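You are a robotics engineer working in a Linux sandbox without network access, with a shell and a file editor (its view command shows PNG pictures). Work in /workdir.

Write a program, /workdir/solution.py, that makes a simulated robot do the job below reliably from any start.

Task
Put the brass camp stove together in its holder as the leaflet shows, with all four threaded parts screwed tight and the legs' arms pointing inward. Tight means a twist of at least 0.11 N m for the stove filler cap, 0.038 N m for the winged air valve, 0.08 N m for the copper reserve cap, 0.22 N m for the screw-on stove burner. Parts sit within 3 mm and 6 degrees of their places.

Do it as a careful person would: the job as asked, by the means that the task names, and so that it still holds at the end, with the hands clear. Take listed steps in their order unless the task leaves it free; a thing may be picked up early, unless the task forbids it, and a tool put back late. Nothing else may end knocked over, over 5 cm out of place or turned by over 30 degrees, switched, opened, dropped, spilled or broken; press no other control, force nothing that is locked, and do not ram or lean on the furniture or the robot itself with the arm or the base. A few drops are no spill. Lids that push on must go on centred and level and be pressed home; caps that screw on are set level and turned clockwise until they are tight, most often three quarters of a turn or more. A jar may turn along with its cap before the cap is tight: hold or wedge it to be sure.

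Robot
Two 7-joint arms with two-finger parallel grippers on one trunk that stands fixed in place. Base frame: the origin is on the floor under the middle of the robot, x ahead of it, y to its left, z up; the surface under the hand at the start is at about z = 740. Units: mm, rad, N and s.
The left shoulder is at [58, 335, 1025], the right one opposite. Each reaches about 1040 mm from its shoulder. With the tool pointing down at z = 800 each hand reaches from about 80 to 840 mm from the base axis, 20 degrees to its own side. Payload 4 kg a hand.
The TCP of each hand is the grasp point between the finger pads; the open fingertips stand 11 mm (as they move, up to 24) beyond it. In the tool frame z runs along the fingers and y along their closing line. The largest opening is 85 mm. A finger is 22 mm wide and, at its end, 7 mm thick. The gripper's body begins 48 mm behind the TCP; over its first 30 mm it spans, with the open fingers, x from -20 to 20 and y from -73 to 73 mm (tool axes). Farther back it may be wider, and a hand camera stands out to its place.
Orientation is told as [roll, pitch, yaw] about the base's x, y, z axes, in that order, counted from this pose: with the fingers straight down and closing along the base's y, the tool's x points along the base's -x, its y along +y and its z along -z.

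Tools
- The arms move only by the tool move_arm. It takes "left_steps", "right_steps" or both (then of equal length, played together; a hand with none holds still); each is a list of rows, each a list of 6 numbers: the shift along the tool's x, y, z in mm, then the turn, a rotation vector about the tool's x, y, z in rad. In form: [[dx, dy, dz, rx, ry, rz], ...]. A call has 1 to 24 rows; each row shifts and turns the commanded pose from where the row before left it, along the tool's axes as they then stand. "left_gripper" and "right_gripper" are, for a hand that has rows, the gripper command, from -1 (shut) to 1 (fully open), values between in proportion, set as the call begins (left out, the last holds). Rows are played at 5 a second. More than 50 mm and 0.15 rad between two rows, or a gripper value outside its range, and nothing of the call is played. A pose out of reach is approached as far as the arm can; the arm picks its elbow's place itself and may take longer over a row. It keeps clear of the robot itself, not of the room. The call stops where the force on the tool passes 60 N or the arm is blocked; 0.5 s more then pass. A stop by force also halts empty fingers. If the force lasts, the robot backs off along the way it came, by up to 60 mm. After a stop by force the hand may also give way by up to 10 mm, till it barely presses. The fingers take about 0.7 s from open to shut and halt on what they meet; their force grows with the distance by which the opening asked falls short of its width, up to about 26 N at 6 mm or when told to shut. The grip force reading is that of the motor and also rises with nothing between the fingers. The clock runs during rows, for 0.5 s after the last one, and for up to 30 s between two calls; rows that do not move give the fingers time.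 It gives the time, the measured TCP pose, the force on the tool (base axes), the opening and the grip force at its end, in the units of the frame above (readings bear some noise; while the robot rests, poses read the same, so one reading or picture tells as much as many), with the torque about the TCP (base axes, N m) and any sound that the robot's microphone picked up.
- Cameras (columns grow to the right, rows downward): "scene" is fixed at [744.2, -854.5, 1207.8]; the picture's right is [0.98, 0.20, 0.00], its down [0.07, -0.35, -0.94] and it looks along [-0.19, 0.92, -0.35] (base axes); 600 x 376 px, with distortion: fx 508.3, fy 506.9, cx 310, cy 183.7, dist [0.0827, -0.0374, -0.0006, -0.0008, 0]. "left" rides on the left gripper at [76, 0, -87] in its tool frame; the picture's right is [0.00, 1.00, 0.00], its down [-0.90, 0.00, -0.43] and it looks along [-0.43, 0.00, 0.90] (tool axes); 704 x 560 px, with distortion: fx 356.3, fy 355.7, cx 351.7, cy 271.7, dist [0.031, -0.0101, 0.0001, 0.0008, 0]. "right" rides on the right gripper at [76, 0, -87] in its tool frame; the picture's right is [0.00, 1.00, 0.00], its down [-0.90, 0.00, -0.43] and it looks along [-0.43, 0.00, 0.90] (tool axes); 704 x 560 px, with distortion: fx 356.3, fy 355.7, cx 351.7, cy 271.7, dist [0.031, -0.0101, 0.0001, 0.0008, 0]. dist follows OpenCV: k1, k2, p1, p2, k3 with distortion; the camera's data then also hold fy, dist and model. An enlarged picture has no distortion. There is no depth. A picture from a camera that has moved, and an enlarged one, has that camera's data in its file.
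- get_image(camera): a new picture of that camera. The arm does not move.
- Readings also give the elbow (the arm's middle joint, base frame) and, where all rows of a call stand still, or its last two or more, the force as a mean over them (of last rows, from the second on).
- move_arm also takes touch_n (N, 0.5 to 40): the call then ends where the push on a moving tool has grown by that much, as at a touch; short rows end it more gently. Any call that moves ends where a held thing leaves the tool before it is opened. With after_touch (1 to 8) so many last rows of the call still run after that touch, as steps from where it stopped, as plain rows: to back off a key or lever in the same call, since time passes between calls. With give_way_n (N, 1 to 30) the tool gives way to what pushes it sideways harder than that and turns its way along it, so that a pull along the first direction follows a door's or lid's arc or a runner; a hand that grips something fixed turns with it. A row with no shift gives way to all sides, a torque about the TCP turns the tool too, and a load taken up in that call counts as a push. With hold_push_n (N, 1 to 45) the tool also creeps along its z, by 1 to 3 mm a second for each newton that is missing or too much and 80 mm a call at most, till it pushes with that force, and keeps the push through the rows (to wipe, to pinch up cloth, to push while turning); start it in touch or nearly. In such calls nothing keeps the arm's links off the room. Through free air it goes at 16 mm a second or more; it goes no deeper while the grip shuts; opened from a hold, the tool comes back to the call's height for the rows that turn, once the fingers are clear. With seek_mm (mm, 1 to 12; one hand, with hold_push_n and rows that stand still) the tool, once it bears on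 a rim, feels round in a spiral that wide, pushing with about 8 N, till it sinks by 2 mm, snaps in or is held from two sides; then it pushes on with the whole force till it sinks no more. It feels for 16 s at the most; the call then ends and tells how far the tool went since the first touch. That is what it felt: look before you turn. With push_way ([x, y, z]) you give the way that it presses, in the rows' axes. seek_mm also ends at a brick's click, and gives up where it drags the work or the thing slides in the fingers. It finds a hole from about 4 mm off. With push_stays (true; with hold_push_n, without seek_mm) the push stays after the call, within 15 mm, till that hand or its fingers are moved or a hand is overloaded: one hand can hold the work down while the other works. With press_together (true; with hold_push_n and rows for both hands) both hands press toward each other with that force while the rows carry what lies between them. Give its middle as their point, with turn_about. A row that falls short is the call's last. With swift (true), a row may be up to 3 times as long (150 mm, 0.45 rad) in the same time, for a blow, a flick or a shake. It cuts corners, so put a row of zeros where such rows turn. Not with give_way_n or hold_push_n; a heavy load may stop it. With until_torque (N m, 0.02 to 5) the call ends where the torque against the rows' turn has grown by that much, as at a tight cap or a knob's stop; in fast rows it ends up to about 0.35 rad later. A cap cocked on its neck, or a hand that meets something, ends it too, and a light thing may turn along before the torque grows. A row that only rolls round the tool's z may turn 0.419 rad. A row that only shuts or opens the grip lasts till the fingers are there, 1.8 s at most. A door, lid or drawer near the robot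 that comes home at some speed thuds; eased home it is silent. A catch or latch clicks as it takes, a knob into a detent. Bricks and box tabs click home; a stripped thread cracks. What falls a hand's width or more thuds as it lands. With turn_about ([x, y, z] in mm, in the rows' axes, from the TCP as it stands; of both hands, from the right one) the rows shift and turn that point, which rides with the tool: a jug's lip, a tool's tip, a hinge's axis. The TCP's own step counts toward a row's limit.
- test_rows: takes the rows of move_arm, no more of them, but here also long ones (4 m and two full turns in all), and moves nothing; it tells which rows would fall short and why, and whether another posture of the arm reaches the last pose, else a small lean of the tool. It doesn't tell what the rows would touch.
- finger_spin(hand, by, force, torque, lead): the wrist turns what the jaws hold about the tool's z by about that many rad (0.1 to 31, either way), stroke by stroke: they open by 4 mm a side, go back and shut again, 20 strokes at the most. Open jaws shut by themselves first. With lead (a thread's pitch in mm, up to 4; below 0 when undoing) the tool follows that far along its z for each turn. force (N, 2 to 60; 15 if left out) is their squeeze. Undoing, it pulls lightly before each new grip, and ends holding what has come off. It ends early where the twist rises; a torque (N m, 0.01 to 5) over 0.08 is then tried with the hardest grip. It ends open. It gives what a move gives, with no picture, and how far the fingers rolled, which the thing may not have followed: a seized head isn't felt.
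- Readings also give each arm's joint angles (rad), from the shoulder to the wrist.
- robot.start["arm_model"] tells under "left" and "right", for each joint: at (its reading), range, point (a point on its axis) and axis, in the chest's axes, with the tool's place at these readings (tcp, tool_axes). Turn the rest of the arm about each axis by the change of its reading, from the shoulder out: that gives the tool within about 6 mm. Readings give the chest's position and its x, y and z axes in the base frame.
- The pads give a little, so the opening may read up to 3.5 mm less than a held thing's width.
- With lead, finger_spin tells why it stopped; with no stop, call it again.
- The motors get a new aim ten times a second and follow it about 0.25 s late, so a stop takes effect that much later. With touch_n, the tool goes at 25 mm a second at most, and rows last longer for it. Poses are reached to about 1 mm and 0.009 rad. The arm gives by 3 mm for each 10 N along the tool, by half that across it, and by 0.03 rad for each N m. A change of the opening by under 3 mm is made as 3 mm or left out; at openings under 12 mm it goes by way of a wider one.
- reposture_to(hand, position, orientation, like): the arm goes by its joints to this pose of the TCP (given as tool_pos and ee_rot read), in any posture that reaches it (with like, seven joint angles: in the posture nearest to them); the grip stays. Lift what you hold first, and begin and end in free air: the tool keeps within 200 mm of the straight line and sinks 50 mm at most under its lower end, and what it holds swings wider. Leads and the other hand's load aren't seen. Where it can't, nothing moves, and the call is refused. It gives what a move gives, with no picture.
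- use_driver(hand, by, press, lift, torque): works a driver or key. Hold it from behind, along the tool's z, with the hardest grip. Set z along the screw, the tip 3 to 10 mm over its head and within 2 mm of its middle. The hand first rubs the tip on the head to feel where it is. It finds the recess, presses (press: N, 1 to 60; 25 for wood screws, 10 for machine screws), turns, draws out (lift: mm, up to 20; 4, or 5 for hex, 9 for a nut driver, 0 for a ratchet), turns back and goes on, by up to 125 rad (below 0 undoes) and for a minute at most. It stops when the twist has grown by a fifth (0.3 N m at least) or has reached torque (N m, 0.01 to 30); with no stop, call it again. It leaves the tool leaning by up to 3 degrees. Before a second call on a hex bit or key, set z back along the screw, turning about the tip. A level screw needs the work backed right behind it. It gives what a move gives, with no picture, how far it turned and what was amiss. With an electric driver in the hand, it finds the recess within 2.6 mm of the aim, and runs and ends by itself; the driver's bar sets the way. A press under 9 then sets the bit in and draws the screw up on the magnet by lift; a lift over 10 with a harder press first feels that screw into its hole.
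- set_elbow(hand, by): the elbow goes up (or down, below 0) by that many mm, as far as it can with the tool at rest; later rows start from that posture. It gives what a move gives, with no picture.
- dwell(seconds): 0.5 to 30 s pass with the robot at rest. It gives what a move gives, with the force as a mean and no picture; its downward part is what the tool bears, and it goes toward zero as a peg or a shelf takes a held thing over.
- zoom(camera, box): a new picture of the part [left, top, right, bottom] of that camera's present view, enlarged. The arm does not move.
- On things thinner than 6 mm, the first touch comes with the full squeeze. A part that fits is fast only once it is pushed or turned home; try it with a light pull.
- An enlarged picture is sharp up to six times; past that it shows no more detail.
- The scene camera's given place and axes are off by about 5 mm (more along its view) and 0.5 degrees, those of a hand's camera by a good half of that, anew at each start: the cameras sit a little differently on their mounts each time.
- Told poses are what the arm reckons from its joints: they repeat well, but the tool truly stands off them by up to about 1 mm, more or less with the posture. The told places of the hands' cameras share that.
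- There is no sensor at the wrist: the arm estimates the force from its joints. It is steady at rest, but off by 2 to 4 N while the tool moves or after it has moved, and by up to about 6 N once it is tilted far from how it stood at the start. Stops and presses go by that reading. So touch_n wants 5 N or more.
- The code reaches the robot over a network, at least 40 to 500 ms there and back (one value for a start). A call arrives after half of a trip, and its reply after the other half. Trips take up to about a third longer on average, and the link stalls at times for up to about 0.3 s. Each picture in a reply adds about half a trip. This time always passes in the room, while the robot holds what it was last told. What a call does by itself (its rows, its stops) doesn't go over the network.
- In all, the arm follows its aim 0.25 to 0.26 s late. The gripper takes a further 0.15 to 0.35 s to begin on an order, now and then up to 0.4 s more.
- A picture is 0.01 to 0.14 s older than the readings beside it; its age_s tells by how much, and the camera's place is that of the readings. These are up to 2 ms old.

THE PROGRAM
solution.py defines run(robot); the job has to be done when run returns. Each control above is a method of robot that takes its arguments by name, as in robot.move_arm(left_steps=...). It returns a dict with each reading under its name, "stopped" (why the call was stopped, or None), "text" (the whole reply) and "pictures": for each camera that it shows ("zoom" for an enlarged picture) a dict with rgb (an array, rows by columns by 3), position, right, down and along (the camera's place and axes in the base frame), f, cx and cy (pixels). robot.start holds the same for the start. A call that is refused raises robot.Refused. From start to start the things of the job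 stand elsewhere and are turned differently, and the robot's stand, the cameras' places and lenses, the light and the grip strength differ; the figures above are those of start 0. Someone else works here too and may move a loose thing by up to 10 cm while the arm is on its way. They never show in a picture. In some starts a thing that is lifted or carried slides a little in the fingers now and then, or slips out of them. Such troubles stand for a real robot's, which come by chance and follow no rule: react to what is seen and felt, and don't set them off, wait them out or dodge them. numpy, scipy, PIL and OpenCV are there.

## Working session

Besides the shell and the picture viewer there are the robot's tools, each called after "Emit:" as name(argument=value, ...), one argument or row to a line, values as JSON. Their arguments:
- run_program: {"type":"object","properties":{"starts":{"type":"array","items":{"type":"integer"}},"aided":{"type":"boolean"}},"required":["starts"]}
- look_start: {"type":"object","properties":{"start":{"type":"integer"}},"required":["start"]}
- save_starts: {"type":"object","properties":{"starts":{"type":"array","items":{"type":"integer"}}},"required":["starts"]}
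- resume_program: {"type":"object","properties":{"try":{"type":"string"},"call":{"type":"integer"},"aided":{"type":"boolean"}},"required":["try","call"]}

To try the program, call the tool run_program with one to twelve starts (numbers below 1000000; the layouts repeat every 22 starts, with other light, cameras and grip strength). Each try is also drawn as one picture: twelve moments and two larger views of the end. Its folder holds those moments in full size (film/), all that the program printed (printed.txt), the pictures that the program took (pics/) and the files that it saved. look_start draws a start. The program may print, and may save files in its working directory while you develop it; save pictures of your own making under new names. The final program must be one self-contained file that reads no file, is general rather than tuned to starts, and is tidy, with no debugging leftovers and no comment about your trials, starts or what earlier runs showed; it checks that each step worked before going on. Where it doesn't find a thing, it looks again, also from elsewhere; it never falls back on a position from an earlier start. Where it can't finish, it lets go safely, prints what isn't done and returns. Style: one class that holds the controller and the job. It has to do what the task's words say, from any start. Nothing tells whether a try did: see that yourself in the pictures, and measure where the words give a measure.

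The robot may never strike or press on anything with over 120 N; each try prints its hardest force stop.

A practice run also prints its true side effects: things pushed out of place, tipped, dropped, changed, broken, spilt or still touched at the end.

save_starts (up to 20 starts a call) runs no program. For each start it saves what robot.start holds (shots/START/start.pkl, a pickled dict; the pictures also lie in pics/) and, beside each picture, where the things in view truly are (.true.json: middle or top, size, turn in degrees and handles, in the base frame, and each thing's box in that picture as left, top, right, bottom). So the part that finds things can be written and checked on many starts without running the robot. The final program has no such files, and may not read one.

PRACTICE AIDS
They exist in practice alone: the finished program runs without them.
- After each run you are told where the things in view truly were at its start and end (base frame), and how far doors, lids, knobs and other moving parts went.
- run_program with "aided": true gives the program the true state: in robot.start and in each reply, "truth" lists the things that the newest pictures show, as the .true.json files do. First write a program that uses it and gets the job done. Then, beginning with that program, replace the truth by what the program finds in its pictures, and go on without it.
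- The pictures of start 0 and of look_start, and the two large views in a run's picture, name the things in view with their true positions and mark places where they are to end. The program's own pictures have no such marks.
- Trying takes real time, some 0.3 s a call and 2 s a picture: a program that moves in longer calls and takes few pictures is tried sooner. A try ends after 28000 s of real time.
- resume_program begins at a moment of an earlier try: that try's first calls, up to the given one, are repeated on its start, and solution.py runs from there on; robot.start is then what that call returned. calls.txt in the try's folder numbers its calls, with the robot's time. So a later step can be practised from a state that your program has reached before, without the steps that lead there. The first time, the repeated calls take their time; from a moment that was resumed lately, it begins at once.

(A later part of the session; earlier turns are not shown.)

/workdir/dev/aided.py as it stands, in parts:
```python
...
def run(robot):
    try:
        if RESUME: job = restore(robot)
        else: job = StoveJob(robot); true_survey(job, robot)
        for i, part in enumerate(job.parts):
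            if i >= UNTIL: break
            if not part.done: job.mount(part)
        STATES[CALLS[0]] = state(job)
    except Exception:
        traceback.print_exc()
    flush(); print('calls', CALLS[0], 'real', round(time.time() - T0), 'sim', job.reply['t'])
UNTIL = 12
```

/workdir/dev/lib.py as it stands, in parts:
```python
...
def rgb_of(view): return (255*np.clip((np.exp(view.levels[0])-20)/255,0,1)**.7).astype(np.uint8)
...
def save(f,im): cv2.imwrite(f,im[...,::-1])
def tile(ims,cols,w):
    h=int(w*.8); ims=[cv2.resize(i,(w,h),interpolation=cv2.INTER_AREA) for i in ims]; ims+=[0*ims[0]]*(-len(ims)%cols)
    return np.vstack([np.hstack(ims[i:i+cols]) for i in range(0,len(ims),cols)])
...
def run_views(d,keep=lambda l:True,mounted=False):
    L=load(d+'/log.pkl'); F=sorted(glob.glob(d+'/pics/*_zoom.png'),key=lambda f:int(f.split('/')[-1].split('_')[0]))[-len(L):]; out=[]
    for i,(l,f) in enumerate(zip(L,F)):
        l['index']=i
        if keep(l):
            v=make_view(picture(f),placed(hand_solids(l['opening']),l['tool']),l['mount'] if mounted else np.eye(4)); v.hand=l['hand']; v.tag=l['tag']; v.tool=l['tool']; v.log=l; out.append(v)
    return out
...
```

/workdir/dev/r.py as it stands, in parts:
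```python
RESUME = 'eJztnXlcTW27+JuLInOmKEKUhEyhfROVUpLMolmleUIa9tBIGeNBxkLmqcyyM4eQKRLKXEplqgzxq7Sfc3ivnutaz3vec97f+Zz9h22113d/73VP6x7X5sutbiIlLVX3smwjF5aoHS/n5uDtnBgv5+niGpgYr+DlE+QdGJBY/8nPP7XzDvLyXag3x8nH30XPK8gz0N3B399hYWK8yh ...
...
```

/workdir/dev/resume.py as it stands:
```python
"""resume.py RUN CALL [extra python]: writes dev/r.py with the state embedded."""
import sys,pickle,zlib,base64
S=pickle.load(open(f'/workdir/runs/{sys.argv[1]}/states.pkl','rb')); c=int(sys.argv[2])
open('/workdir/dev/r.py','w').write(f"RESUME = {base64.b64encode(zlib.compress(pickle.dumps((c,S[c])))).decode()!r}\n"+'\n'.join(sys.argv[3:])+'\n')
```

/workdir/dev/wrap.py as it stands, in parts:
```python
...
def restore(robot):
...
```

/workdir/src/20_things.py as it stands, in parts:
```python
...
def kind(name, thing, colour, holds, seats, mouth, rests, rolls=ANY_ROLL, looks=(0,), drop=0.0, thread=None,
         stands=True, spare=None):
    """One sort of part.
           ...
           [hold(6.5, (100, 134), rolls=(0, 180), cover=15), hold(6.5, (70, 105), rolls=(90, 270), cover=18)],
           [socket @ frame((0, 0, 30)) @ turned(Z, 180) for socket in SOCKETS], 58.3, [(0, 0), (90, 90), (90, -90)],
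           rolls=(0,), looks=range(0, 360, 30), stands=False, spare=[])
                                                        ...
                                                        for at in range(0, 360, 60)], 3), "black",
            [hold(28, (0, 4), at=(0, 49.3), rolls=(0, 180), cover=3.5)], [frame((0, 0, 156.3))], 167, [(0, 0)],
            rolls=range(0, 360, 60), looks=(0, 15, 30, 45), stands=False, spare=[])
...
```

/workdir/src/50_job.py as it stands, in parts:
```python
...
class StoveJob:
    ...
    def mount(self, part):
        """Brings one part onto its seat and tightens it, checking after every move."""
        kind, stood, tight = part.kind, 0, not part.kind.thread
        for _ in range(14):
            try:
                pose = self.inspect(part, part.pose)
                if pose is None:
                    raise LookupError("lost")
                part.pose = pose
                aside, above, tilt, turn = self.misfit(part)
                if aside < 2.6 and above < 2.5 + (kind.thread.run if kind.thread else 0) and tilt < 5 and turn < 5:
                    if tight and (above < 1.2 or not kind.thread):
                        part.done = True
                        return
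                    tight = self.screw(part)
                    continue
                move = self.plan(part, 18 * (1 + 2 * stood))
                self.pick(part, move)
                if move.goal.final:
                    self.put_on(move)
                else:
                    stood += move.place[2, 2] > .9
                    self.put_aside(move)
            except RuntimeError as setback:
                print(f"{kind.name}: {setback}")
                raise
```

```bash
cd /workdir; cut -c1-190 runs/019_start10/printed.txt | head -70
```

```text
1044  1756 == outer flame cap real 995
1050  1763  found l [567.4  54.9 870.3] tilt 4.3 in body [  0.9   1.1 121.1] misfit [0.9 0.3 4.3 0. ] [2, np.float64(0.55), 0.64, 0.58]
1050  1763 == leg real 1001
1056  1770  found l [278.5 119.1 751.4] tilt 2.9 [2, 0.78, 0.83, 0.9]
1056  1770  plan l seat cost 14 w 6 gap 6 lean 3/0 tip [ -0.   0. 100.] 2s
1065  1785  reach: part moved [0.2 0.2 0. ] err [-0.5 -0.1 -0.6]
1067  1788  picked 6.5
1071  1798  held [-0.4  0.2  0.3] [-0.  -0.9  0.2] 0.65 203
1071  1798  body [ 0.8  0.1 -0.6] -0.1 0.61 222
1074  1803    touch=5 [616.2 104.8 906.7] F [-2.   2.8  1.9] Mz -0.04 gap 6.5 r17 the force on the tool ch
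1075  1820    hold_=8 seek_=3 [618.2 105.3 906.7] F [-6.5  4.1  9.5] Mz -0.33 gap 6.5   since the first touch: [2.0, 0.1, -0.2]
1075  1820  let go at [ 0.5 71.7 34.1]
1077  1823 == leg real 1085
1083  1831  found l [616.  103.3 782.4] tilt 0.6 in body [ 0.5 69.  33.9] misfit [2.  3.9 0.6 0.5] [2, 0.7, 0.74, 0.84]
1083  1831  plan l seat cost 15 w 6 gap 6 lean 1/0 tip [ -0.   0. 100.] 0s
1091  1841  reach: part moved [-0.2  0.7  0. ] err [ 1.1 -0.5 -0.4]
1093  1844  picked 6.5
1096  1846  held [ 1.3 -0.4 -0.5] [ 0.2 -0.1  0.9] 0.64 212
1096  1846  body [-0.4  0.1 -0.3] -0.2 0.62 228
1101  1854    touch=5 [615.6 104.5 906.8] F [-1.6  1.7  1.1] Mz -0.14 gap 6.5 r17 the force on the tool ch
1102  1871    hold_=8 seek_=3 [615.1 104.  906.5] F [-0.1  2.5  8.3] Mz 0.03 gap 6.5  ince the first touch: [-0.6, -0.5, -0.3]
1102  1871  let go at [-0.6 70.1 34.6]
1104  1875 == leg real 1158
1110  1880  found l [616.9 104.4 782.8] tilt 1.1 in body [ 0.5 70.7 34.6] misfit [1.5 4.6 1.1 1. ] [2, 0.69, 0.72, 0.86]
1110  1880  plan l seat cost 14 w 6 gap 6 lean 1/0 tip [ -0.   0. 100.] 0s
1118  1890  reach: part moved [-0.2  0.6  0.1] err [-0.5  0.4 -0.5]
1120  1893  picked 6.5
1123  1895  held [ 2.1  0.  -0.1] [0.2 0.6 1.5] 0.57 213
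1123  1895  body [-0.2 -0.6  0.2] 0.2 0.62 220
1128  1900    touch=5 [615.7 104.  930.9] F [-2.4  1.7  1.6] Mz -0.18 gap 6.5 r5 the force on the tool ch
1129  1907    hold_=8 seek_=3 [616.9 106.9 907.1] F [-0.3  1.6  2.2] Mz -0.02 gap 6.5 r3 it sank and bears again, since the first touch: [1.2, 2.4, -24.0]
1129  1907  let go at [-0.4 74.2 34.7]
1131  1909 == leg real 1198
1137  1915  found l [616.3 103.6 782.5] tilt 0.8 in body [ 0.6 70.3 34.2] misfit [1.5 4.2 0.8 0.3] [2, 0.72, 0.76, 0.83]
1137  1915  plan l seat cost 13 w 6 gap 6 lean 1/0 tip [  0.   0. 100.] 0s
1144  1924  reach: part moved [-0.   0.6  0.1] err [0.2 0.  0.2]
1146  1927  picked 6.5
1149  1929  held [-0.3  0.1  1.5] [-0.   0.1  0.4] 0.70 195
1149  1929  body [ 0.2  0.1 -0.1] -0.1 0.61 230
1154  1937    touch=5 [616.3 104.5 907. ] F [-2.7  0.7  0.7] Mz -0.02 gap 6.5 r17 the force on the tool ch
1155  1954    hold_=8 seek_=3 [618.4 104.8 906.8] F [-5.9  4.5  9.6] Mz 0.07 gap 6.5   since the first touch: [1.9, 0.3, -0.2]
1155  1954  let go at [-0.  72.3 32.5]
1157  1957 == leg real 1264
1163  1964  found l [616.3 103.7 782.2] tilt 0.8 in body [ 0.3 70.1 34. ] misfit [1.6 4.  0.8 0. ] [2, 0.72, 0.76, 0.83]
1163  1964  plan l seat cost 13 w 6 gap 6 lean 1/0 tip [ -0.   0. 100.] 0s
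1171  1974  reach: part moved [-0.4  0.7  0. ] err [-0.2  0.   0.5]
1173  1977  picked 6.5
1176  1978  held [ 0.8 -0.2 -0.3] [ 0.2 -0.1  1.2] 0.64 212
1176  1978  body [0.1 0.6 0.1] -0.0 0.62 229
1181  1986    touch=5 [616.2 104.3 907.2] F [-2.8  1.6  1. ] Mz -0.17 gap 6.5 r17 the force on the tool ch
1182  2003    hold_=8 seek_=3 [616.4 105.8 907. ] F [-6.   0.2  7.5] Mz -0.13 gap 6.5   since the first touch: [0.2, 1.2, -0.2]
1182  2003  let go at [-0.2 71.1 34.1]
1184  2006 == leg real 1327
1190  2012  found l [615.4 101.8 782.4] tilt 0.9 in body [ 1.3 67.7 34.1] misfit [3.1 4.1 0.9 0. ] [2, 0.7, 0.74, 0.84]
1190  2012  plan l seat cost 14 w 6 gap 6 lean 1/0 tip [  0.  -0. 100.] 0s
1198  2022  reach: part moved [-0.4  1.6  0. ] err [-0.4 -0.2 -0.6]
1200  2026  picked 6.5
1203  2028  held [1.4 0.1 2. ] [0.  1.2 0.2] 0.75 184
1203  2028  body [ 0.3 -0.4 -0.1] 0.3 0.61 225
1208  2036    touch=5 [617.8 106.4 906.5] F [-3.2  1.7  1.2] Mz -0.22 gap 6.5 r18 the force on the tool ch
1209  2053    hold_=8 seek_=3 [620.2 106.3 906.3] F [-5.   2.2  9.3] Mz -0.07 gap 6.5  since the first touch: [2.2, -0.2, -0.2]
1209  2053  let go at [ 0.1 72.5 32.2]
1211  2056 == leg real 1397
1217  2061  found l [617.3 105.1 782.5] tilt 0.9 in body [ 0.2 71.3 34.3] misfit [0.7 4.3 0.9 0. ] [2, 0.73, 0.77, 0.83]
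1217  2061  plan l seat cost 13 w 6 gap 6 lean 1/0 tip [ -0.  -0. 100.] 0s
1225  2071  reach: part moved [-0.2  0.4 -0. ] err [-0.2  0.2  0.3]
1227  2074  picked 6.5
1230  2076  held [ 0.6 -0.1 -0.4] [ 0.2 -0.4  0.9] 0.63 212
1230  2076  body [ 0.6  1.  -0.1] -0.1 0.59 231
1235  2083    touch=5 [616.4 105.3 907. ] F [-2.2  1.6  0.6] Mz -0.18 gap 6.5 r16 the force on the tool ch
```

```bash
cd /workdir; cut -c1-170 runs/019_start10/printed.txt | grep -n " body \[" | grep -v found | awk '{print}' | cut -c1-80 | sed -n 8,40p; echo; cut -c1-170 runs/019_start10/printed.txt | sed -n '/^1318/,/^1400/p' | head -40
```

```text
79:1257  2123  body [-0.2 -0.9  0.3] 0.0 0.61 219
89:1284  2154  body [-0.2  0.4  0. ] -0.0 0.61 223
99:1311  2201  body [ 0.1 -0.1 -0.1] 0.2 0.62 234
109:1335  2246  body [-0.1 -0.4 -0.2] -0.1 0.62 225
119:1362  2293  body [-0.8  0.3  0.1] -0.2 0.63 227
129:1389  2340  body [ 0.3 -0.3  0.1] -0.1 0.61 225
139:1413  2385  body [0.1 0.2 0.1] 0.1 0.61 234
149:1440  2433  body [-0.4 -0.1  0.9] 0.0 0.74 138
159:1466  2479  body [0.4 0.3 0.2] 0.3 0.72 138
169:1493  2527  body [ 0.   0.9 -0.1] 0.0 0.74 133
179:1516  2557  body [-0.1 -0.1 -0.1] 0.1 0.73 136
189:1543  2605  body [0. 0. 0.] -0.0 0.15 127
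```

View /workdir/runs/019_start10/film.png

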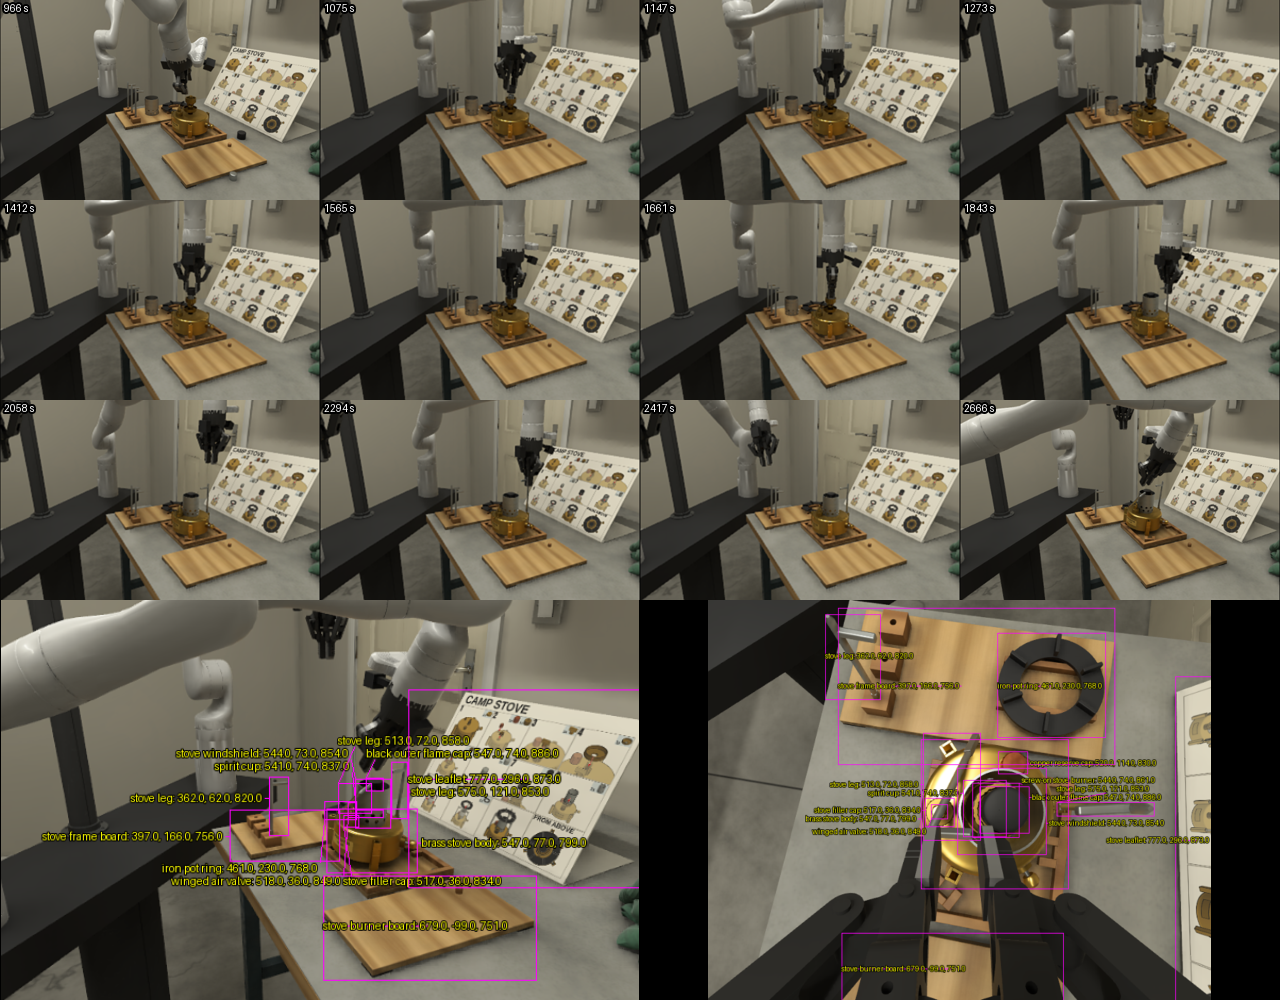

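```bash
cd /workdir; sed -i 's/socket @ frame((0, 0, 30)) @ turned(Z, 180)/socket @ frame((0, 0, 34.3)) @ turned(Z, 180)/; s/\[frame((0, 0, 156.3))\], 167/[frame((0, 0, 160.3))], 171.5/' src/20_things.py; for f in t7 t10 t12; do echo "--- $f"; cat /tmp/$f.py; done; cat dev/gather.py
```

```text
--- t7
exec(open('/workdir/dev/lib.py').read())
names=sys.argv[1:]; OUT={}
try: OUT=load('/workdir/dev/poses.pkl')
except: pass
for n,k in NAMES.items():
  if any(a in n for a in names):
    print(n); ims=[]
    for s in RUNS:
        V=calibrated(s,lambda l:l['tag']==n); O=true_fixtures(s)
        Ts=sorted([t for t in load(RUNS[s]+'/truth.pkl') if t['name']==n],key=lambda t:-t['centre'][1]); t=Ts[len(Ts)//2]; c=np.array(t['centre'])
        if k is LEG: c=c+turned(Z,t["yaw"])[:3,0]*14.5
        step=np.clip(340/k.size,5,22); t0=time.time()
        sh=lattice(spread(8,2),spread(8,2),spread(6,2)); c0=c+[3,-3,1]
        a=best_fit(k,[frame(c0)@T for T in lying(k,k.rests,step)],sh,V,2,O); t1=time.time()
        def show(a): return f"{apply(a.pose,k.shape.middle)-c} tilt {angle(a.pose[:3,2],Z):.0f} h {heading(a.pose[:3,2]):.0f} sh {a.share:.2f} su {a.surplus:.0f}"
        if k.size<50:
            b=best_fit(k,[frame(c0)@T for T in lying(k,[(x,r) for x in np.linspace(0,180,9) for r in (k.looks if 0<x<180 else [0])],22)],sh,V,2,O)
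        else: b=a
        print(f" {s:2d} T{t['tilt']:3d} |",show(a),'|',show(b) if b.surplus>a.surplus*1.03 or angle(a.pose[:3,2],b.pose[:3,2])>8 else '',f'{t1-t0:.1f} {time.time()-t1:.1f}')
        a=max(a,b,key=lambda f:f.surplus); OUT[s,n]=a.pose
        ims.append(draw(V[0],visible_outline(k.shape,a.pose,V[0],O)[0]))
    save(f'/tmp/o_{k.name.split()[0]}.png',tile(ims[:8],4,400))
pickle.dump(OUT,open('/workdir/dev/poses.pkl','wb'))
--- t10
exec(open('/workdir/dev/lib.py').read())
def err(f,P): return f"{(f.pose-P)[:2,3].round()} {(heading(f.pose[:3,0])-heading(P[:3,0])+180)%360-180:.0f} {f.score:.2f}"
for s,d in RUNS.items():
    T={t['name']:t for t in load(d+'/truth.pkl')}; S=start_views(d)
    for v,h in zip(S,('scene','left','right')): v.hand=h
    V=run_views(d,lambda l:l['tag']=='over'); whiten(V+S,CAL[s][0])
    O=placed(BODY.solids[:1]+HOLDER.solids,CAL[s][0]); print(s,end=' ')
    for n,k,c,W in (('stove leaflet',LEAFLET,'paper',V+S),('stove leaflet',LEAFLET,'paper',S)):
        t0=time.time(); F=find_large(k,c,TABLE,W,O,6); t=T.get(n) or [t for t in truths(s) if t['name']==n][0]; P=frame(t['centre'])@turned(Z,t['yaw'])
        nx=[f for f in F if gap_between(f.pose,F[0].pose)>20 or angle(f.pose[:3,0],F[0].pose[:3,0])>10][0]
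        print('|',n[6],err(F[0],P),'/',err(nx,P),f"{time.time()-t0:.0f}s",end=' ')
    print()
--- t12
exec(open('/workdir/dev/lib.py').read())
POSES=load('dev/poses.pkl')
for s in map(int,sys.argv[1:]):
    V=calibrated(s,lambda l:l['tag'] in ('over',)); whiten(V,CAL[s][0]); O=true_fixtures(s); T=load(RUNS[s]+'/truth.pkl'); print(s,end=': ')
    for k in (RING,WINDSHIELD,LEG,BURNER,CUP,OUTER,FILLER,RESERVE,VALVE,INNER):
        n=[a for a in NAMES if NAMES[a] is k][0]; C=np.array([t['centre'] for t in T if t['name']==n]); t0=time.time()
        F=hunt(k,k.rests[:1],V,CAL[s][0][:3,3],440,O)
        ok=[np.linalg.norm(C-apply(f.pose,k.shape.middle),axis=1).min()<(20 if k is LEG else 8) for f in F]
        good=[f for f,o in zip(F,ok) if o]; bad=[f for f,o in zip(F,ok) if not o]
        g=f"{good[0].score:.2f}" if good else '--'; b=f"{bad[0].score:.2f}" if bad else '--'
        if k is LEG: g=[round(max([f.score for f in good if np.linalg.norm(c-apply(f.pose,k.shape.middle))<20]+[0]),2) for c in C]
        print(k.name[:4],f"{g}/{b}".replace('0.','.'),f'{time.time()-t0:.0f}s','' if ok[0] else 'BAD',end=' ',flush=True)
        O=O+placed(k.shape.solids,POSES[s,n])
    print()
CLOSE = True
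def travel(self, goal):
    t = self.reply['t']; _travel(self, goal)
    print(' go', self.hand[0], goal[:3, 3].round(), 'dt', round(self.reply['t'] - t, 1), 'err', round(gap_between(goal, self.tool()), 1), 'sw', swivel(self), np.array(self.reply[self.hand + '_joint angles']))
_unwind = StoveJob.unwind
def unwind(self, stopped):
    print('UNWIND', stopped, self.reply['text'][-300:], self.reply[self.hand + '_joint angles']); _unwind(self, stopped)
StoveJob.unwind = unwind
def run(robot):
    t0 = time.time(); job = StoveJob(robot); views = []
    try:
        TAG[0] = 'over'
        for h in ('left', 'right'): job.overview(h)
        T = []
        for t in robot.start['truth'] + [t for l in LOG for t in l['truth']]:
            if 'yaw' in t and not any(t['name'] == u['name'] and np.linalg.norm(np.subtract(t['centre'], u['centre'])) < 10 for u in T): T.append(t)
        pickle.dump(T, open('truth.pkl', 'wb'))
        sol = {}
        for i, t in enumerate(T):
            c = np.array(t['centre']); P = frame((*c[:2], TABLE)) @ turned(Z, t['yaw'])
            if t['name'] == 'brass stove body': job.body = P @ frame((-6.1, -6.75, 9)); sol[i] = placed(HOLDER.solids, job.body)
            elif t['name'] == 'stove leaflet': sol[i] = placed(LEAFLET.solids, P)
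            elif t['name'] == 'stove frame board': sol[i] = placed(FRAME_BOARD.solids, P)
            elif t['name'] == 'stove burner board': sol[i] = placed(BURNER_BOARD.solids, P)
            else: sol[i] = [box((-t['size'][0] / 2, t['size'][0] / 2), (-t['size'][1] / 2, t['size'][1] / 2), np.array(t['foot_top_z']) - TABLE, pose=P)]
        job.fixtures = [s for v in sol.values() for s in v]
        for h in ('right', 'left'):
            job.use(h); TAG[0] = 'cal'
            job.look_round(apply(job.body, [[0, 0, 100], [30, 0, 80], [-30, 0, 80]]), 105, (110, 170, 260), 4, lowest=925)
        legs = 0
        if not CLOSE: T = []
        for i, t in sorted(enumerate(T), key=lambda e: -e[1]['centre'][1]):
            if t['name'] in NAMES:
                legs += t['name'] == 'stove leg'
                if t['name'] == 'stove leg' and legs != 2: continue
                c = np.array(t['centre']); k = NAMES[t['name']]
                job.use('left' if c[1] > -20 else 'right'); TAG[0] = t['name']
                obst = [s for j, v in sol.items() if j != i for s in v]
                pts = c + np.array([[0, 0, 3], [6, 0, 3], [-6, 0, 3], [0, 6, 3], [0, -6, 3]])
                poses = standpoints(job.hand, c, (k.size + 85, k.size + 140), job.balls(), job.obstacles(), 0)
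                for pose in pick_standpoints(job.hand, poses, job.tool(), pts, obst, 3):
                    job.travel(pose); job.look(c, k.size + 22)
    except Exception:
        traceback.print_exc()
    flush()
    print('real', round(time.time() - t0), 'sim', job.reply['t'])
```

```bash
cd /workdir; python3 - <<'E'
p='dev/aided.py'; s=open(p).read()
s=s.replace("if RESUME: job = restore(robot)","if RESUME and robot.start['t'] > 1: job = restore(robot)")
s=s.replace("if i >= UNTIL: break","if i >= (UNTIL if robot.start['t'] < 1 else 12): break")
s=s.replace("UNTIL = 12","UNTIL = 5")
open(p,'w').write(s)
p='src/50_job.py'; s=open(p).read()
s=s.replace("for _ in range(14):","for _ in range(6 if kind.thread else 3):")
open(p,'w').write(s)
E
python3 dev/resume.py 018_start10 1044 'def FIX(job):
    job.parts[6].done = True
    for p, c in zip(job.parts[8:11], [(292,133),(327,97),(362,62)]): p.pose = frame((*c,751.5))@turned(Z,45)@frame((-14.5,0,0))'
./build.sh dev/wrap.py dev/aided.py dev/r.py; (python3 /tmp/t12.py 0 1 5 7 11 13 14 15 16 > /tmp/t12.out 2>&1 &)
```

```text
(no output)
```

Emit:
resume_program(
  try="018_start10",
  call=1044,
  aided=true,
)

```text
start 10: the program ran to its end; ended at 1915 s after 96 calls; force stops 0; side effects: none; picture: runs/020_start10/film.png
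truly, at the start (base frame, mm): spirit cup middle [418.0, 14.0, 746.0], turned -132.0 degrees; inner flame cap middle [742.0, -165.0, 749.0], turned -37.0 degrees; black outer flame cap middle [746.0, 78.0, 752.0], turned -117.0 degrees; stove windshield middle [375.0, 152.0, 787.0], turned 33.0 degrees; stove leg middle [292.0, 133.0, 820.0], turned -135.0 degrees; stove leg middle [327.0, 97.0, 820.0], turned -135.0 degrees; stove leg middle [362.0, 62.0, 820.0], turned -135.0 degrees; iron pot ring middle [461.0, 230.0, 768.0], turned -45.0 degrees; stove filler cap middle [426.0, -74.0, 751.0], turned 126.0 degrees; winged air valve middle [491.0, -79.0, 746.0], turned -107.0 degrees; copper reserve cap middle [633.0, -142.0, 761.0], turned -35.0 degrees; screw-on stove burner middle [502.0, -138.0, 757.0], turned 96.0 degrees; stove frame board middle [397.0, 166.0, 756.0], turned -45.0 degrees; brass stove body middle [575.0, 57.0, 796.0], turned -45.0 degrees; stove leaflet middle [777.0, 296.0, 873.0], turned -41.0 degrees; stove burner board middle [679.0, -99.0, 751.0], turned -45.0 degrees
truly, at the end (base frame, mm): spirit cup middle [541.0, 64.0, 837.0], turned -18.0 degrees; black outer flame cap middle [548.0, 62.0, 885.0], turned -118.0 degrees; stove windshield middle [544.0, 62.0, 854.0], turned 121.0 degrees; stove leg middle [583.0, 104.0, 853.0], turned 47.0 degrees; stove leg middle [515.0, 70.0, 866.0], turned 164.0 degrees; stove leg middle [362.0, 62.0, 820.0], turned -135.0 degrees; iron pot ring middle [461.0, 230.0, 768.0], turned -45.0 degrees; stove filler cap middle [511.0, 31.0, 834.0], turned 47.0 degrees; winged air valve middle [512.0, 30.0, 849.0], turned -74.0 degrees; copper reserve cap middle [528.0, 107.0, 830.0], turned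 21.0 degrees; screw-on stove burner middle [544.0, 63.0, 861.0], turned 3.0 degrees; brass stove body middle [547.0, 65.0, 799.0], turned -43.0 degrees; stove frame board middle [397.0, 166.0, 756.0], turned -45.0 degrees; stove burner board middle [679.0, -99.0, 751.0], turned -45.0 degrees
5 r3 it sank and bears again, since the first touch: [0.5, -0.3, -8.8]
1071  1801  let go at [-0.6 70.8 35.2]
1073  1804 == leg real 54
1079  1810  found l [616.5 105.2 783.1] tilt 1.0 in body [-0.4 70.8 34.9] misfit [1.4 0.6 1.  1.3] [2, 0.68, 0.71, 0.85]
1079  1810 == leg real 59
1080  1812 UNWIND None [-1.48, -1.515, -0.663, 1.852, -1.077, 2.03, -0.59]
1089  1833  found l [315.3  84.7 750.6] tilt 1.7 [2, 0.69, 0.75, 0.89]
1089  1833  plan l seat cost 14 w 6 gap 6 lean 2/0 tip [ -0.   0. 100.] 0s
1094  1840  reach: part moved [ 1.3  1.  -0.1] err [-0.1  0.3  0.1]
1096  1843  picked 6.5
1099  1846  held [ 2.2 -0.1  0.6] [-0.5  1.7  0.1] 0.61 163
1099  1846  body [-0.7  0.1  0.7] 0.3 0.80 128
1104  1851    touch=5 [498.5  71.8 931.3] F [-0.7  0.6  1.1] Mz 0.03 gap 6.5 r5 the force on the tool ch
1105  1857    hold_=8 seek_=3 [501.9  74.  918.1] F [-2.8  2.3  2.3] Mz 0.0 gap 6.5 r3 it sank and bears again, since the first touch: [3.0, 2.3, -13.1]
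1105  1857  let go at [-58.5 -33.1  44.1]
1107  1859 == leg real 111
1113  1865  found l [496.   74.4 783.8] tilt 1.4 in body [-63.4 -35.6  34.8] misfit [ 1.2  0.5  1.4 12.7] [2, 0.57, 0.61, 0.75]
1113  1865  plan l seat cost 14 w 6 gap 6 lean 1/0 tip [ -0.  -0. 100.] 0s
1121  1878  reach: part moved [ 1.1 -0.2  0.1] err [-0.6 -0.2  0.6]
1123  1881  picked 6.5
1126  1883  held [ 5.8 -2.5 -1.6] [ 1.3  4.4 -0.7] 0.40 161
1126  1883  body [0. 0. 0.] -0.0 0.19 121
1127  1884    touch=7 [496.1  73.  946.2] F [-4.5  1.7  1.1] Mz 0.13 gap 6.5 r1 the force on the tool ch
1131  1889    touch=5 [499.7  74.1 912.5] F [-3.7  2.5  0.6] Mz -0.13 gap 6.5 r8 the force on the tool ch
1132  1906    hold_=8 seek_=3 [499.4  75.9 937.2] F [-1.6  0.8  0.7] Mz 0.05 gap 6.5  since the first touch: [-0.3, 2.0, 24.6]
1132  1906  let go at [-64.2 -33.4  64.3]
1134  1909 == leg real 195
1140  1915  found l [544.4  60.4 932.8] tilt 140.4 in body [-19.2 -11.4 183.8] misfit [  5.1 149.5 140.4   7.6] [2, 0.46, 0.48, 0.9]
leg: no way to take hold of the leg
Traceback (most recent call last):
  File "solution.py", line 1498, in run
    if not part.done: job.mount(part)
                      ~~~~~~~~~^^^^^^
  File "solution.py", line 1387, in mount
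    move = self.plan(part, 18 * (1 + 2 * stood))
  File "solution.py", line 1411, in new
    out = old(self, *a, **k)
  File "solution.py", line 1209, in plan
    raise RuntimeError(f"no way to take hold of the {part.kind.name}")
RuntimeError: no way to take hold of the leg
calls 1140 real 207 sim 1914.6
```

Emit:
run_program(
  starts=[0],
  aided=true,
)

```text
start 0: the program ran to its end; ended at 1042 s after 620 calls; force stops 0; side effects: none; picture: runs/021_start0/film.png
truly, at the start (base frame, mm): spirit cup middle [523.0, -96.0, 746.0], turned -8.0 degrees; inner flame cap middle [821.0, 16.0, 750.0], turned -40.0 degrees; black outer flame cap middle [906.0, -68.0, 755.0], turned -75.0 degrees; stove windshield middle [414.0, 151.0, 787.0], turned -41.0 degrees; stove leg middle [364.0, 110.0, 820.0], turned -131.0 degrees; stove leg middle [402.0, 77.0, 820.0], turned -131.0 degrees; stove leg middle [439.0, 44.0, 820.0], turned -131.0 degrees; iron pot ring middle [526.0, 218.0, 768.0], turned -41.0 degrees; stove filler cap middle [513.0, -177.0, 751.0], turned -140.0 degrees; winged air valve middle [703.0, 121.0, 746.0], turned -3.0 degrees; copper reserve cap middle [831.0, -43.0, 761.0], turned 127.0 degrees; screw-on stove burner middle [587.0, -255.0, 758.0], turned -78.0 degrees; stove frame board middle [467.0, 150.0, 756.0], turned -41.0 degrees; brass stove body middle [610.0, 22.0, 796.0], turned -45.0 degrees; stove leaflet middle [794.0, 253.0, 873.0], turned -50.0 degrees; stove burner board middle [731.0, -118.0, 751.0], turned -45.0 degrees
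truly, at the end (base frame, mm): spirit cup middle [600.0, 21.0, 833.0], turned 29.0 degrees; inner flame cap middle [821.0, 16.0, 750.0], turned -40.0 degrees; black outer flame cap middle [906.0, -68.0, 755.0], turned -75.0 degrees; stove windshield middle [414.0, 151.0, 787.0], turned -41.0 degrees; stove leg middle [364.0, 110.0, 820.0], turned -131.0 degrees; stove leg middle [402.0, 77.0, 820.0], turned -131.0 degrees; stove leg middle [439.0, 44.0, 820.0], turned -131.0 degrees; iron pot ring middle [526.0, 218.0, 768.0], turned -41.0 degrees; stove filler cap middle [569.0, -10.0, 828.0], turned -147.0 degrees; winged air valve middle [569.0, -10.0, 842.0], turned -175.0 degrees; copper reserve cap middle [589.0, 65.0, 824.0], turned -154.0 degrees; screw-on stove burner middle [601.0, 22.0, 857.0], turned -78.0 degrees; brass stove body middle [610.0, 22.0, 796.0], turned -45.0 degrees; stove frame board middle [467.0, 150.0, 756.0], turned -41.0 degrees; stove burner board middle [731.0, -118.0, 751.0], turned -45.0 degrees; stove leaflet middle [794.0, 253.0, 873.0], turned -50.0 degrees
gap 3.9 
 444   739  tight? True [-0.07, -0.01, -0.03, -0.04, -0.06, 0.08, 0.34, 0.51] 11 5.2
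 446   742 == air valve real 736
 452   747  found l [569.1 -10.9 831.7] tilt 1.4 in body [ -0.  -43.7  82.4] misfit [1.2 0.2 1.4 0. ] [2, 0.56, 0.63, 0.95]
 452   747 == spirit cup real 740
 458   754  found l [522.9 -96.2 740.2] tilt 0.5 [2, 0.71, 0.76, 0.85]
 458   754  plan l seat cost 12 w 48 gap 6 lean 0/0 tip [ 0.  -0.   1.2] 1s
 467   766  reach: part moved [-0.   0.1 -0.1] err [-0.4 -0.  -1.1]
 469   769  picked 48.4
 472   774  held [-0.3 -0.   0.4] [ 0.  -0.3  0. ] 0.78 265
 472   774  body [ 0.8  0.9 -0.3] -0.9 0.82 179
 477   781    touch=5 [600.4  20.8 848.8] F [-1.5  0.  -0.8] Mz 0.02 gap 48.4 r11 the force on the tool ch
 477   781  let go at [-0.4 -0.4 77.9]
 479   784 == spirit cup real 773
 485   790  found l [601.   20.9 827.4] tilt 0.3 in body [ 0.1  0.  78.4] misfit [0.1 0.2 0.3 0. ] [2, 0.68, 0.73, 0.93]
 485   790 == burner real 779
 492   804  found r [ 600.  -277.4  749.6] tilt 72.3 [2, 0.69, 0.75, 0.86]
 492   804  plan r [ 516.9 -135.1  740. ] cost 35 w 38 gap 6 lean 37/35 tip [-5.2 -0.  31.4] 2s
 501   819  reach: part moved [ 0.7 -1.   0.1] err [0.2 0.3 0.3]
 503   823  picked 38.0
 505   824  held [-0.2 -0.2 -0.8] [-0.  -0.8 -0.3] 0.78 172
 508   832    touch=5 [ 521.7 -141.2  788.6] F [2.5 1.4 1.1] Mz 0.36 gap 38.0 r11 the force on the tool ch
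 508   832  let go at [  53. -169.  -10.]
 510   834 == burner real 817
 516   840  found r [ 515.8 -134.6  740.3] tilt 0.2 [2, 0.64, 0.7, 0.86]
 516   840  plan r seat cost 16 w 38 gap 6 lean 0/0 tip [ 0.  -0.  28.8] 1s
 524   850  reach: part moved [-0.1 -0.4 -0.4] err [-0.3 -0.9  0.5]
 526   854  picked 37.7
 529   858  held [ 0.1 -0.   0.2] [-0.4  0.2  0.4] 0.73 273
 529   858  body [-0.1 -0.1 -0.5] 0.2 0.78 257
 534   865    touch=5 [601.4  20.1 888.4] F [0.3 0.2 3.4] Mz 0.08 gap 37.7 
 534   865  let go at [ 0.1 -0.2 87.9]
 536   868 == burner real 848
 542   874  found r [600.7  20.6 837.5] tilt 0.2 in body [ 0.1 -0.2 89.1] misfit [0.2 8.1 0.2 0. ] [2, 0.66, 0.72, 0.93]
 551   887  reach: part moved [ 0.4  0.3 -0.5] err [ 0.1  0.6 -0.4]
 607  1026    until=0.24 [601.1  22.2 883. ] F [0.9 1.1 0.5] Mz -0.36 gap 38.0 r3 the torque grew by the a
 612  1031  tight? True [0.56, 0.48, 0.39, 0.41, 0.37] 5 38.0
 614  1034 == burner real 1047
 620  1042  found r [601.4  23.2 828. ] tilt 0.1 in body [-1.3  2.  79.6] misfit [ 2.4 -1.4  0.1  0. ] [2, 0.51, 0.55, 0.92]
calls 620 real 1054 sim 1041.8
```

```bash
cat /tmp/t12.out; ls -la --time-style=full-iso /workdir/runs/02*/printed.txt
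```

```text
0: pot  .67/.24 6s  wind .74/.40 5s  leg [.83, 0, .8]/.70 24s  burn .70/.25 7s  spir .69/.09 4s  oute .53/.48 4s  fill .85/.32 4s  rese .77/.31 3s  air  .62/.31 5s  inne .35/.46 7s BAD 
1: pot  .53/.20 6s  wind .67/.29 5s  leg [0, 0, .75]/.67 22s  burn .56/.23 6s  spir .44/.22 4s  oute --/.43 4s BAD fill .51/.36 4s  rese .40/.00 3s  air  .45/.50 5s BAD inne .36/.35 7s  
5: pot  .52/.14 5s  wind .74/.31 5s  leg [0, 0, 0]/.41 19s BAD burn .60/.37 6s  spir .53/.08 4s  oute .77/.46 3s  fill .69/.36 4s  rese .58/-- 2s  air  .54/.40 5s  inne --/.57 5s BAD 
7: pot  .52/.08 6s  wind .52/.32 5s  leg [.42, 0, .65]/.45 24s  burn .50/.20 6s  spir .44/.06 4s  oute .44/.26 4s  fill .38/.32 3s  rese .50/-- 2s  air  .51/.24 5s  inne .46/.46 7s BAD 
11: pot  .48/.13 5s  wind .46/.36 5s  leg [.49, 0, 0]/.40 21s  burn .52/.34 6s  spir .40/.12 4s  oute .73/.44 4s  fill .69/.37 3s  rese .39/-- 2s  air  --/.48 5s BAD inne --/.63 7s BAD 
13: pot  .64/.19 6s  wind .48/.25 6s  leg [.77, .82, 0]/.54 24s  burn .54/.24 6s  spir .64/.13 4s  oute .48/.33 4s  fill .48/.52 4s BAD rese .49/.08 3s  air  .52/.26 5s  inne .69/.34 7s  
14: pot  .49/.22 6s  wind .54/.25 5s  leg [.72, 0, 0]/.25 24s  burn .63/.22 7s  spir .67/.09 4s  oute .66/.45 4s  fill .68/.28 4s  rese .49/-- 3s  air  .57/.15 5s  inne .28/.24 7s  
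15: pot  .47/.20 6s  wind .37/.32 6s  leg [0, .72, .52]/.46 24s  burn .60/.23 6s  spir .48/.07 4s  oute .61/.50 4s  fill .43/.32 3s  rese .46/.12 3s  air  .38/.35 5s  inne .37/.36 7s  
16: pot  .61/.19 6s  wind .64/.31 5s  leg [0, 0, .85]/.47 21s  burn .63/.29 5s  spir .59/.10 3s  oute .72/.35 4s  fill .71/.26 3s  rese .65/.08 2s  air  .59/.33 5s  inne .61/.46 6s  
-rw-r--r-- 1 agent agent 3060 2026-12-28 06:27:19.644580891 +0000 /workdir/runs/020_start10/printed.txt
-rw-r--r-- 1 agent agent 9230 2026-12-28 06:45:44.629709088 +0000 /workdir/runs/021_start0/printed.txt
```

```bash
cd /workdir; cat > /tmp/l2.py <<'E'
exec(open('/workdir/dev/lib.py').read())
V=run_views('runs/020_start10',lambda l:l['tag']=='leg',True)
print([(v.log['call'],bool(v.log['held'])) for v in V])
W=[v for v in V if v.log['call'] in (1099,1110,1113,1126)] 
W=W if len(W)==4 else [v for v in V if 1098<=v.log['call']<=1126][:4]
save('/tmp/a.png',tile([rgb_of(v) for v in W],2,700))
E
python3 /tmp/l2.py; cut -c1-170 runs/021_start0/printed.txt | grep -v "^ *[0-9]* *[0-9]*  \(reach\|picked\|body\|held\)" | head -70
```

```text
[(1047, False), (1050, False), (1054, False), (1065, True), (1076, False), (1079, False), (1086, False), (1089, False), (1092, False), (1099, True), (1110, False), (1113, False), (1116, False), (1126, True), (1137, False), (1140, False)]
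right [600.6  20.5 749. ] [-3.   0.5  2.2] [-0.2  0.2  0. ] [5.1 5.1 5. ]
left [600.9  20.9 749. ] [-2.   2.1 -1.1] [-0.1  0.   0.2] [5.  5.  4.9]
  34    68 == filler cap real 47
  40    78  found l [ 512.9 -176.6  740.4] tilt 0.5 [2, 0.69, 0.75, 0.88]
  40    78  plan l seat cost 14 w 25 gap 6 lean 0/0 tip [0. 0. 1.] 1s
  59   104    touch=5 [568.3 -11.8 846.4] F [ 0.3  0.6 -0.6] Mz 0.13 gap 25.2 r6 the force on the tool ch
  59   104  let go at [ -0.4 -45.5  71.1]
  61   108 == filler cap real 83
  67   115  found l [568.2 -11.4 821.4] tilt 0.2 in body [ -0.3 -45.4  72.4] misfit [0.5 4.4 0.2 0. ] [2, 0.79, 0.86, 0.95]
 109   201    until=0.24 [569.  -10.9 842.7] F [ 0.2  1.6 -0.7] Mz -0.1 gap 25.2 r4 the torque grew by the a
 114   206  tight? False [0.27, 0.11, 0.1, 0.08, 0.0] 5 25.5
 119   216    until=0.24 [568.1 -12.4 841.7] F [-0.3  1.5 -1.6] Mz -0.03 gap 24.7 r2 the torque grew by the a
 124   221  tight? True [0.31, 0.23, 0.19, 0.12, 0.02] 5 25.5
 126   224 == filler cap real 197
 132   230  found l [568.9 -11.2 817.5] tilt 0.4 in body [  0.1 -44.8  68.5] misfit [0.3 0.5 0.4 0. ] [2, 0.75, 0.82, 0.96]
 132   230 == reserve cap real 202
 138   238  found l [830.9 -43.8 752.8] tilt 0.3 [2, 0.66, 0.72, 0.94]
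 138   238  plan l [456.6 -87.5 740. ] cost 34 w 23 gap 6 lean 30/30 tip [-4.6  0.   6.8] 2s
 153   263    touch=5 [450.4 -90.4 767.2] F [-0.8  1.3 -0.8] Mz 0.09 gap 22.4 r10 the force on the tool ch
 153   263  let go at [ -25.1 -177.7   -9.2]
 155   266 == reserve cap real 234
 161   275  found l [457.  -86.7 740.1] tilt 1.6 [2, 0.63, 0.69, 0.82]
 161   275  plan l seat cost 13 w 23 gap 6 lean 2/0 tip [-0.   0.   0.8] 1s
 179   297    touch=5 [589.9  64.1 849.6] F [ 0.4 -0.9 -0.1] Mz -0.05 gap 22.9 r4 the force on the tool ch
 180   300    hold_=8 seek_=3 [589.5  64.3 844.1] F [ 1.  -0.3 -0.6] Mz 0.1 gap 22.9 r3 it sank and bears again, since the first touch: [-0.4, 0.0, -5.6]
 180   300  let go at [-39.5  22.4  69.2]
 182   302 == reserve cap real 269
 188   308  found l [589.4  63.6 819.7] tilt 0.4 in body [-38.6  22.   70.3] misfit [0.6 4.1 0.4 0. ] [2, 0.77, 0.83, 0.86]
 236   413    until=0.24 [589.2  64.4 841.5] F [-1.7  0.6 -3.1] Mz -0.19 gap 22.9 r2 the torque grew by the a
 241   418  tight? False [0.14, 0.15, 0.19, 0.13, 0.17] 5 22.9
 242   420    until=0.24 [589.7  64.5 842.2] F [ 0.  -0.2 -0.3] Mz -0.06 gap 22.4 
 247   430    until=0.24 [588.9  63.8 840.8] F [-1.3 -0.3 -0.9] Mz 0.01 gap 22.4 r3 the torque grew by the a
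 252   436  tight? False [0.26, 0.25, 0.15, 0.05, 0.07] 5 22.9
 253   441    until=0.24 [589.8  64.5 841. ] F [ 0.4 -0.5 -2. ] Mz -0.05 gap 22.9 
 258   450    until=0.24 [589.2  64.6 841.8] F [-2.1  0.5 -1.6] Mz -0.1 gap 22.9 r2 the torque grew by the a
 263   457  tight? False [0.21, 0.14, 0.1, 0.13, 0.08] 5 22.9
 264   462    until=0.24 [588.9  63.8 841.5] F [-0.3  0.3 -1.5] Mz 0.11 gap 22.9 
 265   464    until=0.24 [590.   64.6 841.5] F [ 1.3  2.8 -2.1] Mz 0.08 gap 22.9 
 270   474    until=0.24 [589.   63.7 841.1] F [-1.4  0.4 -1.4] Mz -0.09 gap 22.4 r3 the torque grew by the a
 275   479  tight? False [0.14, 0.04, 0.2, 0.16, 0.1] 5 22.9
 276   481    until=0.24 [589.   64.1 840.7] F [ 0.7 -0.6 -2.7] Mz -0.17 gap 22.4 r5 the torque grew by the a
 281   486  tight? True [0.16, 0.25, 0.23, 0.09, 0.15] 5 22.9
 283   489 == reserve cap real 485
 289   494  found l [589.5  64.3 816. ] tilt 0.3 in body [-39.   22.6  66.6] misfit [0.1 0.4 0.3 0. ] [2, 0.74, 0.8, 0.83]
 289   494 == air valve real 490
 295   501  found l [703.1 129.1 751.2] tilt 116.0 [2, 0.7, 0.76, 0.85]
 295   501  plan l [466.  -87.4 750.3] cost 14 w 25 gap 6 lean 1/1 tip [-0.  -2.7 16.8] 2s
 305   518    touch=5 [702.2 116.1 763.4] F [ 0.   0.5 -1.1] Mz 0.08 gap 36.9 r9 the force on the tool ch
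 313   532    touch=5 [451.6 -87.9 764.6] F [-0.9 -0.8  2.9] Mz 0.11 gap 24.7 
 313   532  let go at [ -16.2 -171.7    0.4]
 315   535 == air valve real 526
 321   542  found l [465.5 -87.5 750.8] tilt 113.7 [2, 0.66, 0.73, 0.87]
 321   542  plan l seat cost 112 w 25 gap 6 lean 49/65 tip [ 0.  -2.   6.5] 2s
 330   561    touch=5 [441.2 -88.4 763.6] F [-3.1  0.7 -0.5] Mz 0.14 gap 37.2 r7 the force on the tool ch
 342   579    touch=5 [545.8 -16.1 851.4] F [-1.6 -1.6 -0.2] Mz 0.45 gap 24.7 r6 the force on the tool ch
 342   579  let go at [  0.7 -44.2  86.1]
 344   582 == air valve real 570
 350   589  found l [569.1 -10.  834.4] tilt 5.6 in body [  0.1 -44.6  85.3] misfit [0.7 3.1 5.6 0. ] [2, 0.49, 0.55, 0.95]
 350   589  plan l seat cost 13 w 25 gap 6 lean 6/0 tip [-0.   0.   8.5] 1s
 368   620    touch=5 [568.8 -11.7 871.4] F [-0.2  0.7 -0.9] Mz -0.09 gap 25.2 r6 the force on the tool ch
 369   626    hold_=8 seek_=3 [568.2 -10.2 865.6] F [ 0.  -1.  -1.2] Mz -0.07 gap 25.2 r3 it sank and bears again, since the first touch: [-0.4, 1.6, -5.8]
 369   626  let go at [ -1.1 -44.2  82.3]
 371   629 == air valve real 619
 377   635  found l [568.4 -11.5 834.7] tilt 2.6 in body [ -0.1 -44.7  85.5] misfit [0.7 3.3 2.6 0. ] [2, 0.57, 0.64, 0.95]
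 421   708    until=0.24 [568.7 -10.  866. ] F [-1.4 -1.3 -1.6] Mz -0.01 gap 24.7 
 422   710    until=0.24 [568.3 -10.5 865.9] F [-0.3 -0.4 -1.3] Mz -0.06 gap 24.7 
 423   712    until=0.24 [568.1 -10.9 865.9] F [ 0.6  0.1 -3.1] Mz -0.02 gap 24.7 
 428   721    until=0.24 [568.2  -9.4 865.9] F [-0.1  3.  -2.3] Mz 0.13 gap 24.7 
 429   722    until=0.24 [566.7 -11.  867. ] F [-2.4 -1.1 -0.9] Mz 0.0 gap 3.9 
 444   739  tight? True [-0.07, -0.01, -0.03, -0.04, -0.06, 0.08, 0.34, 0.51] 11 5.2
```

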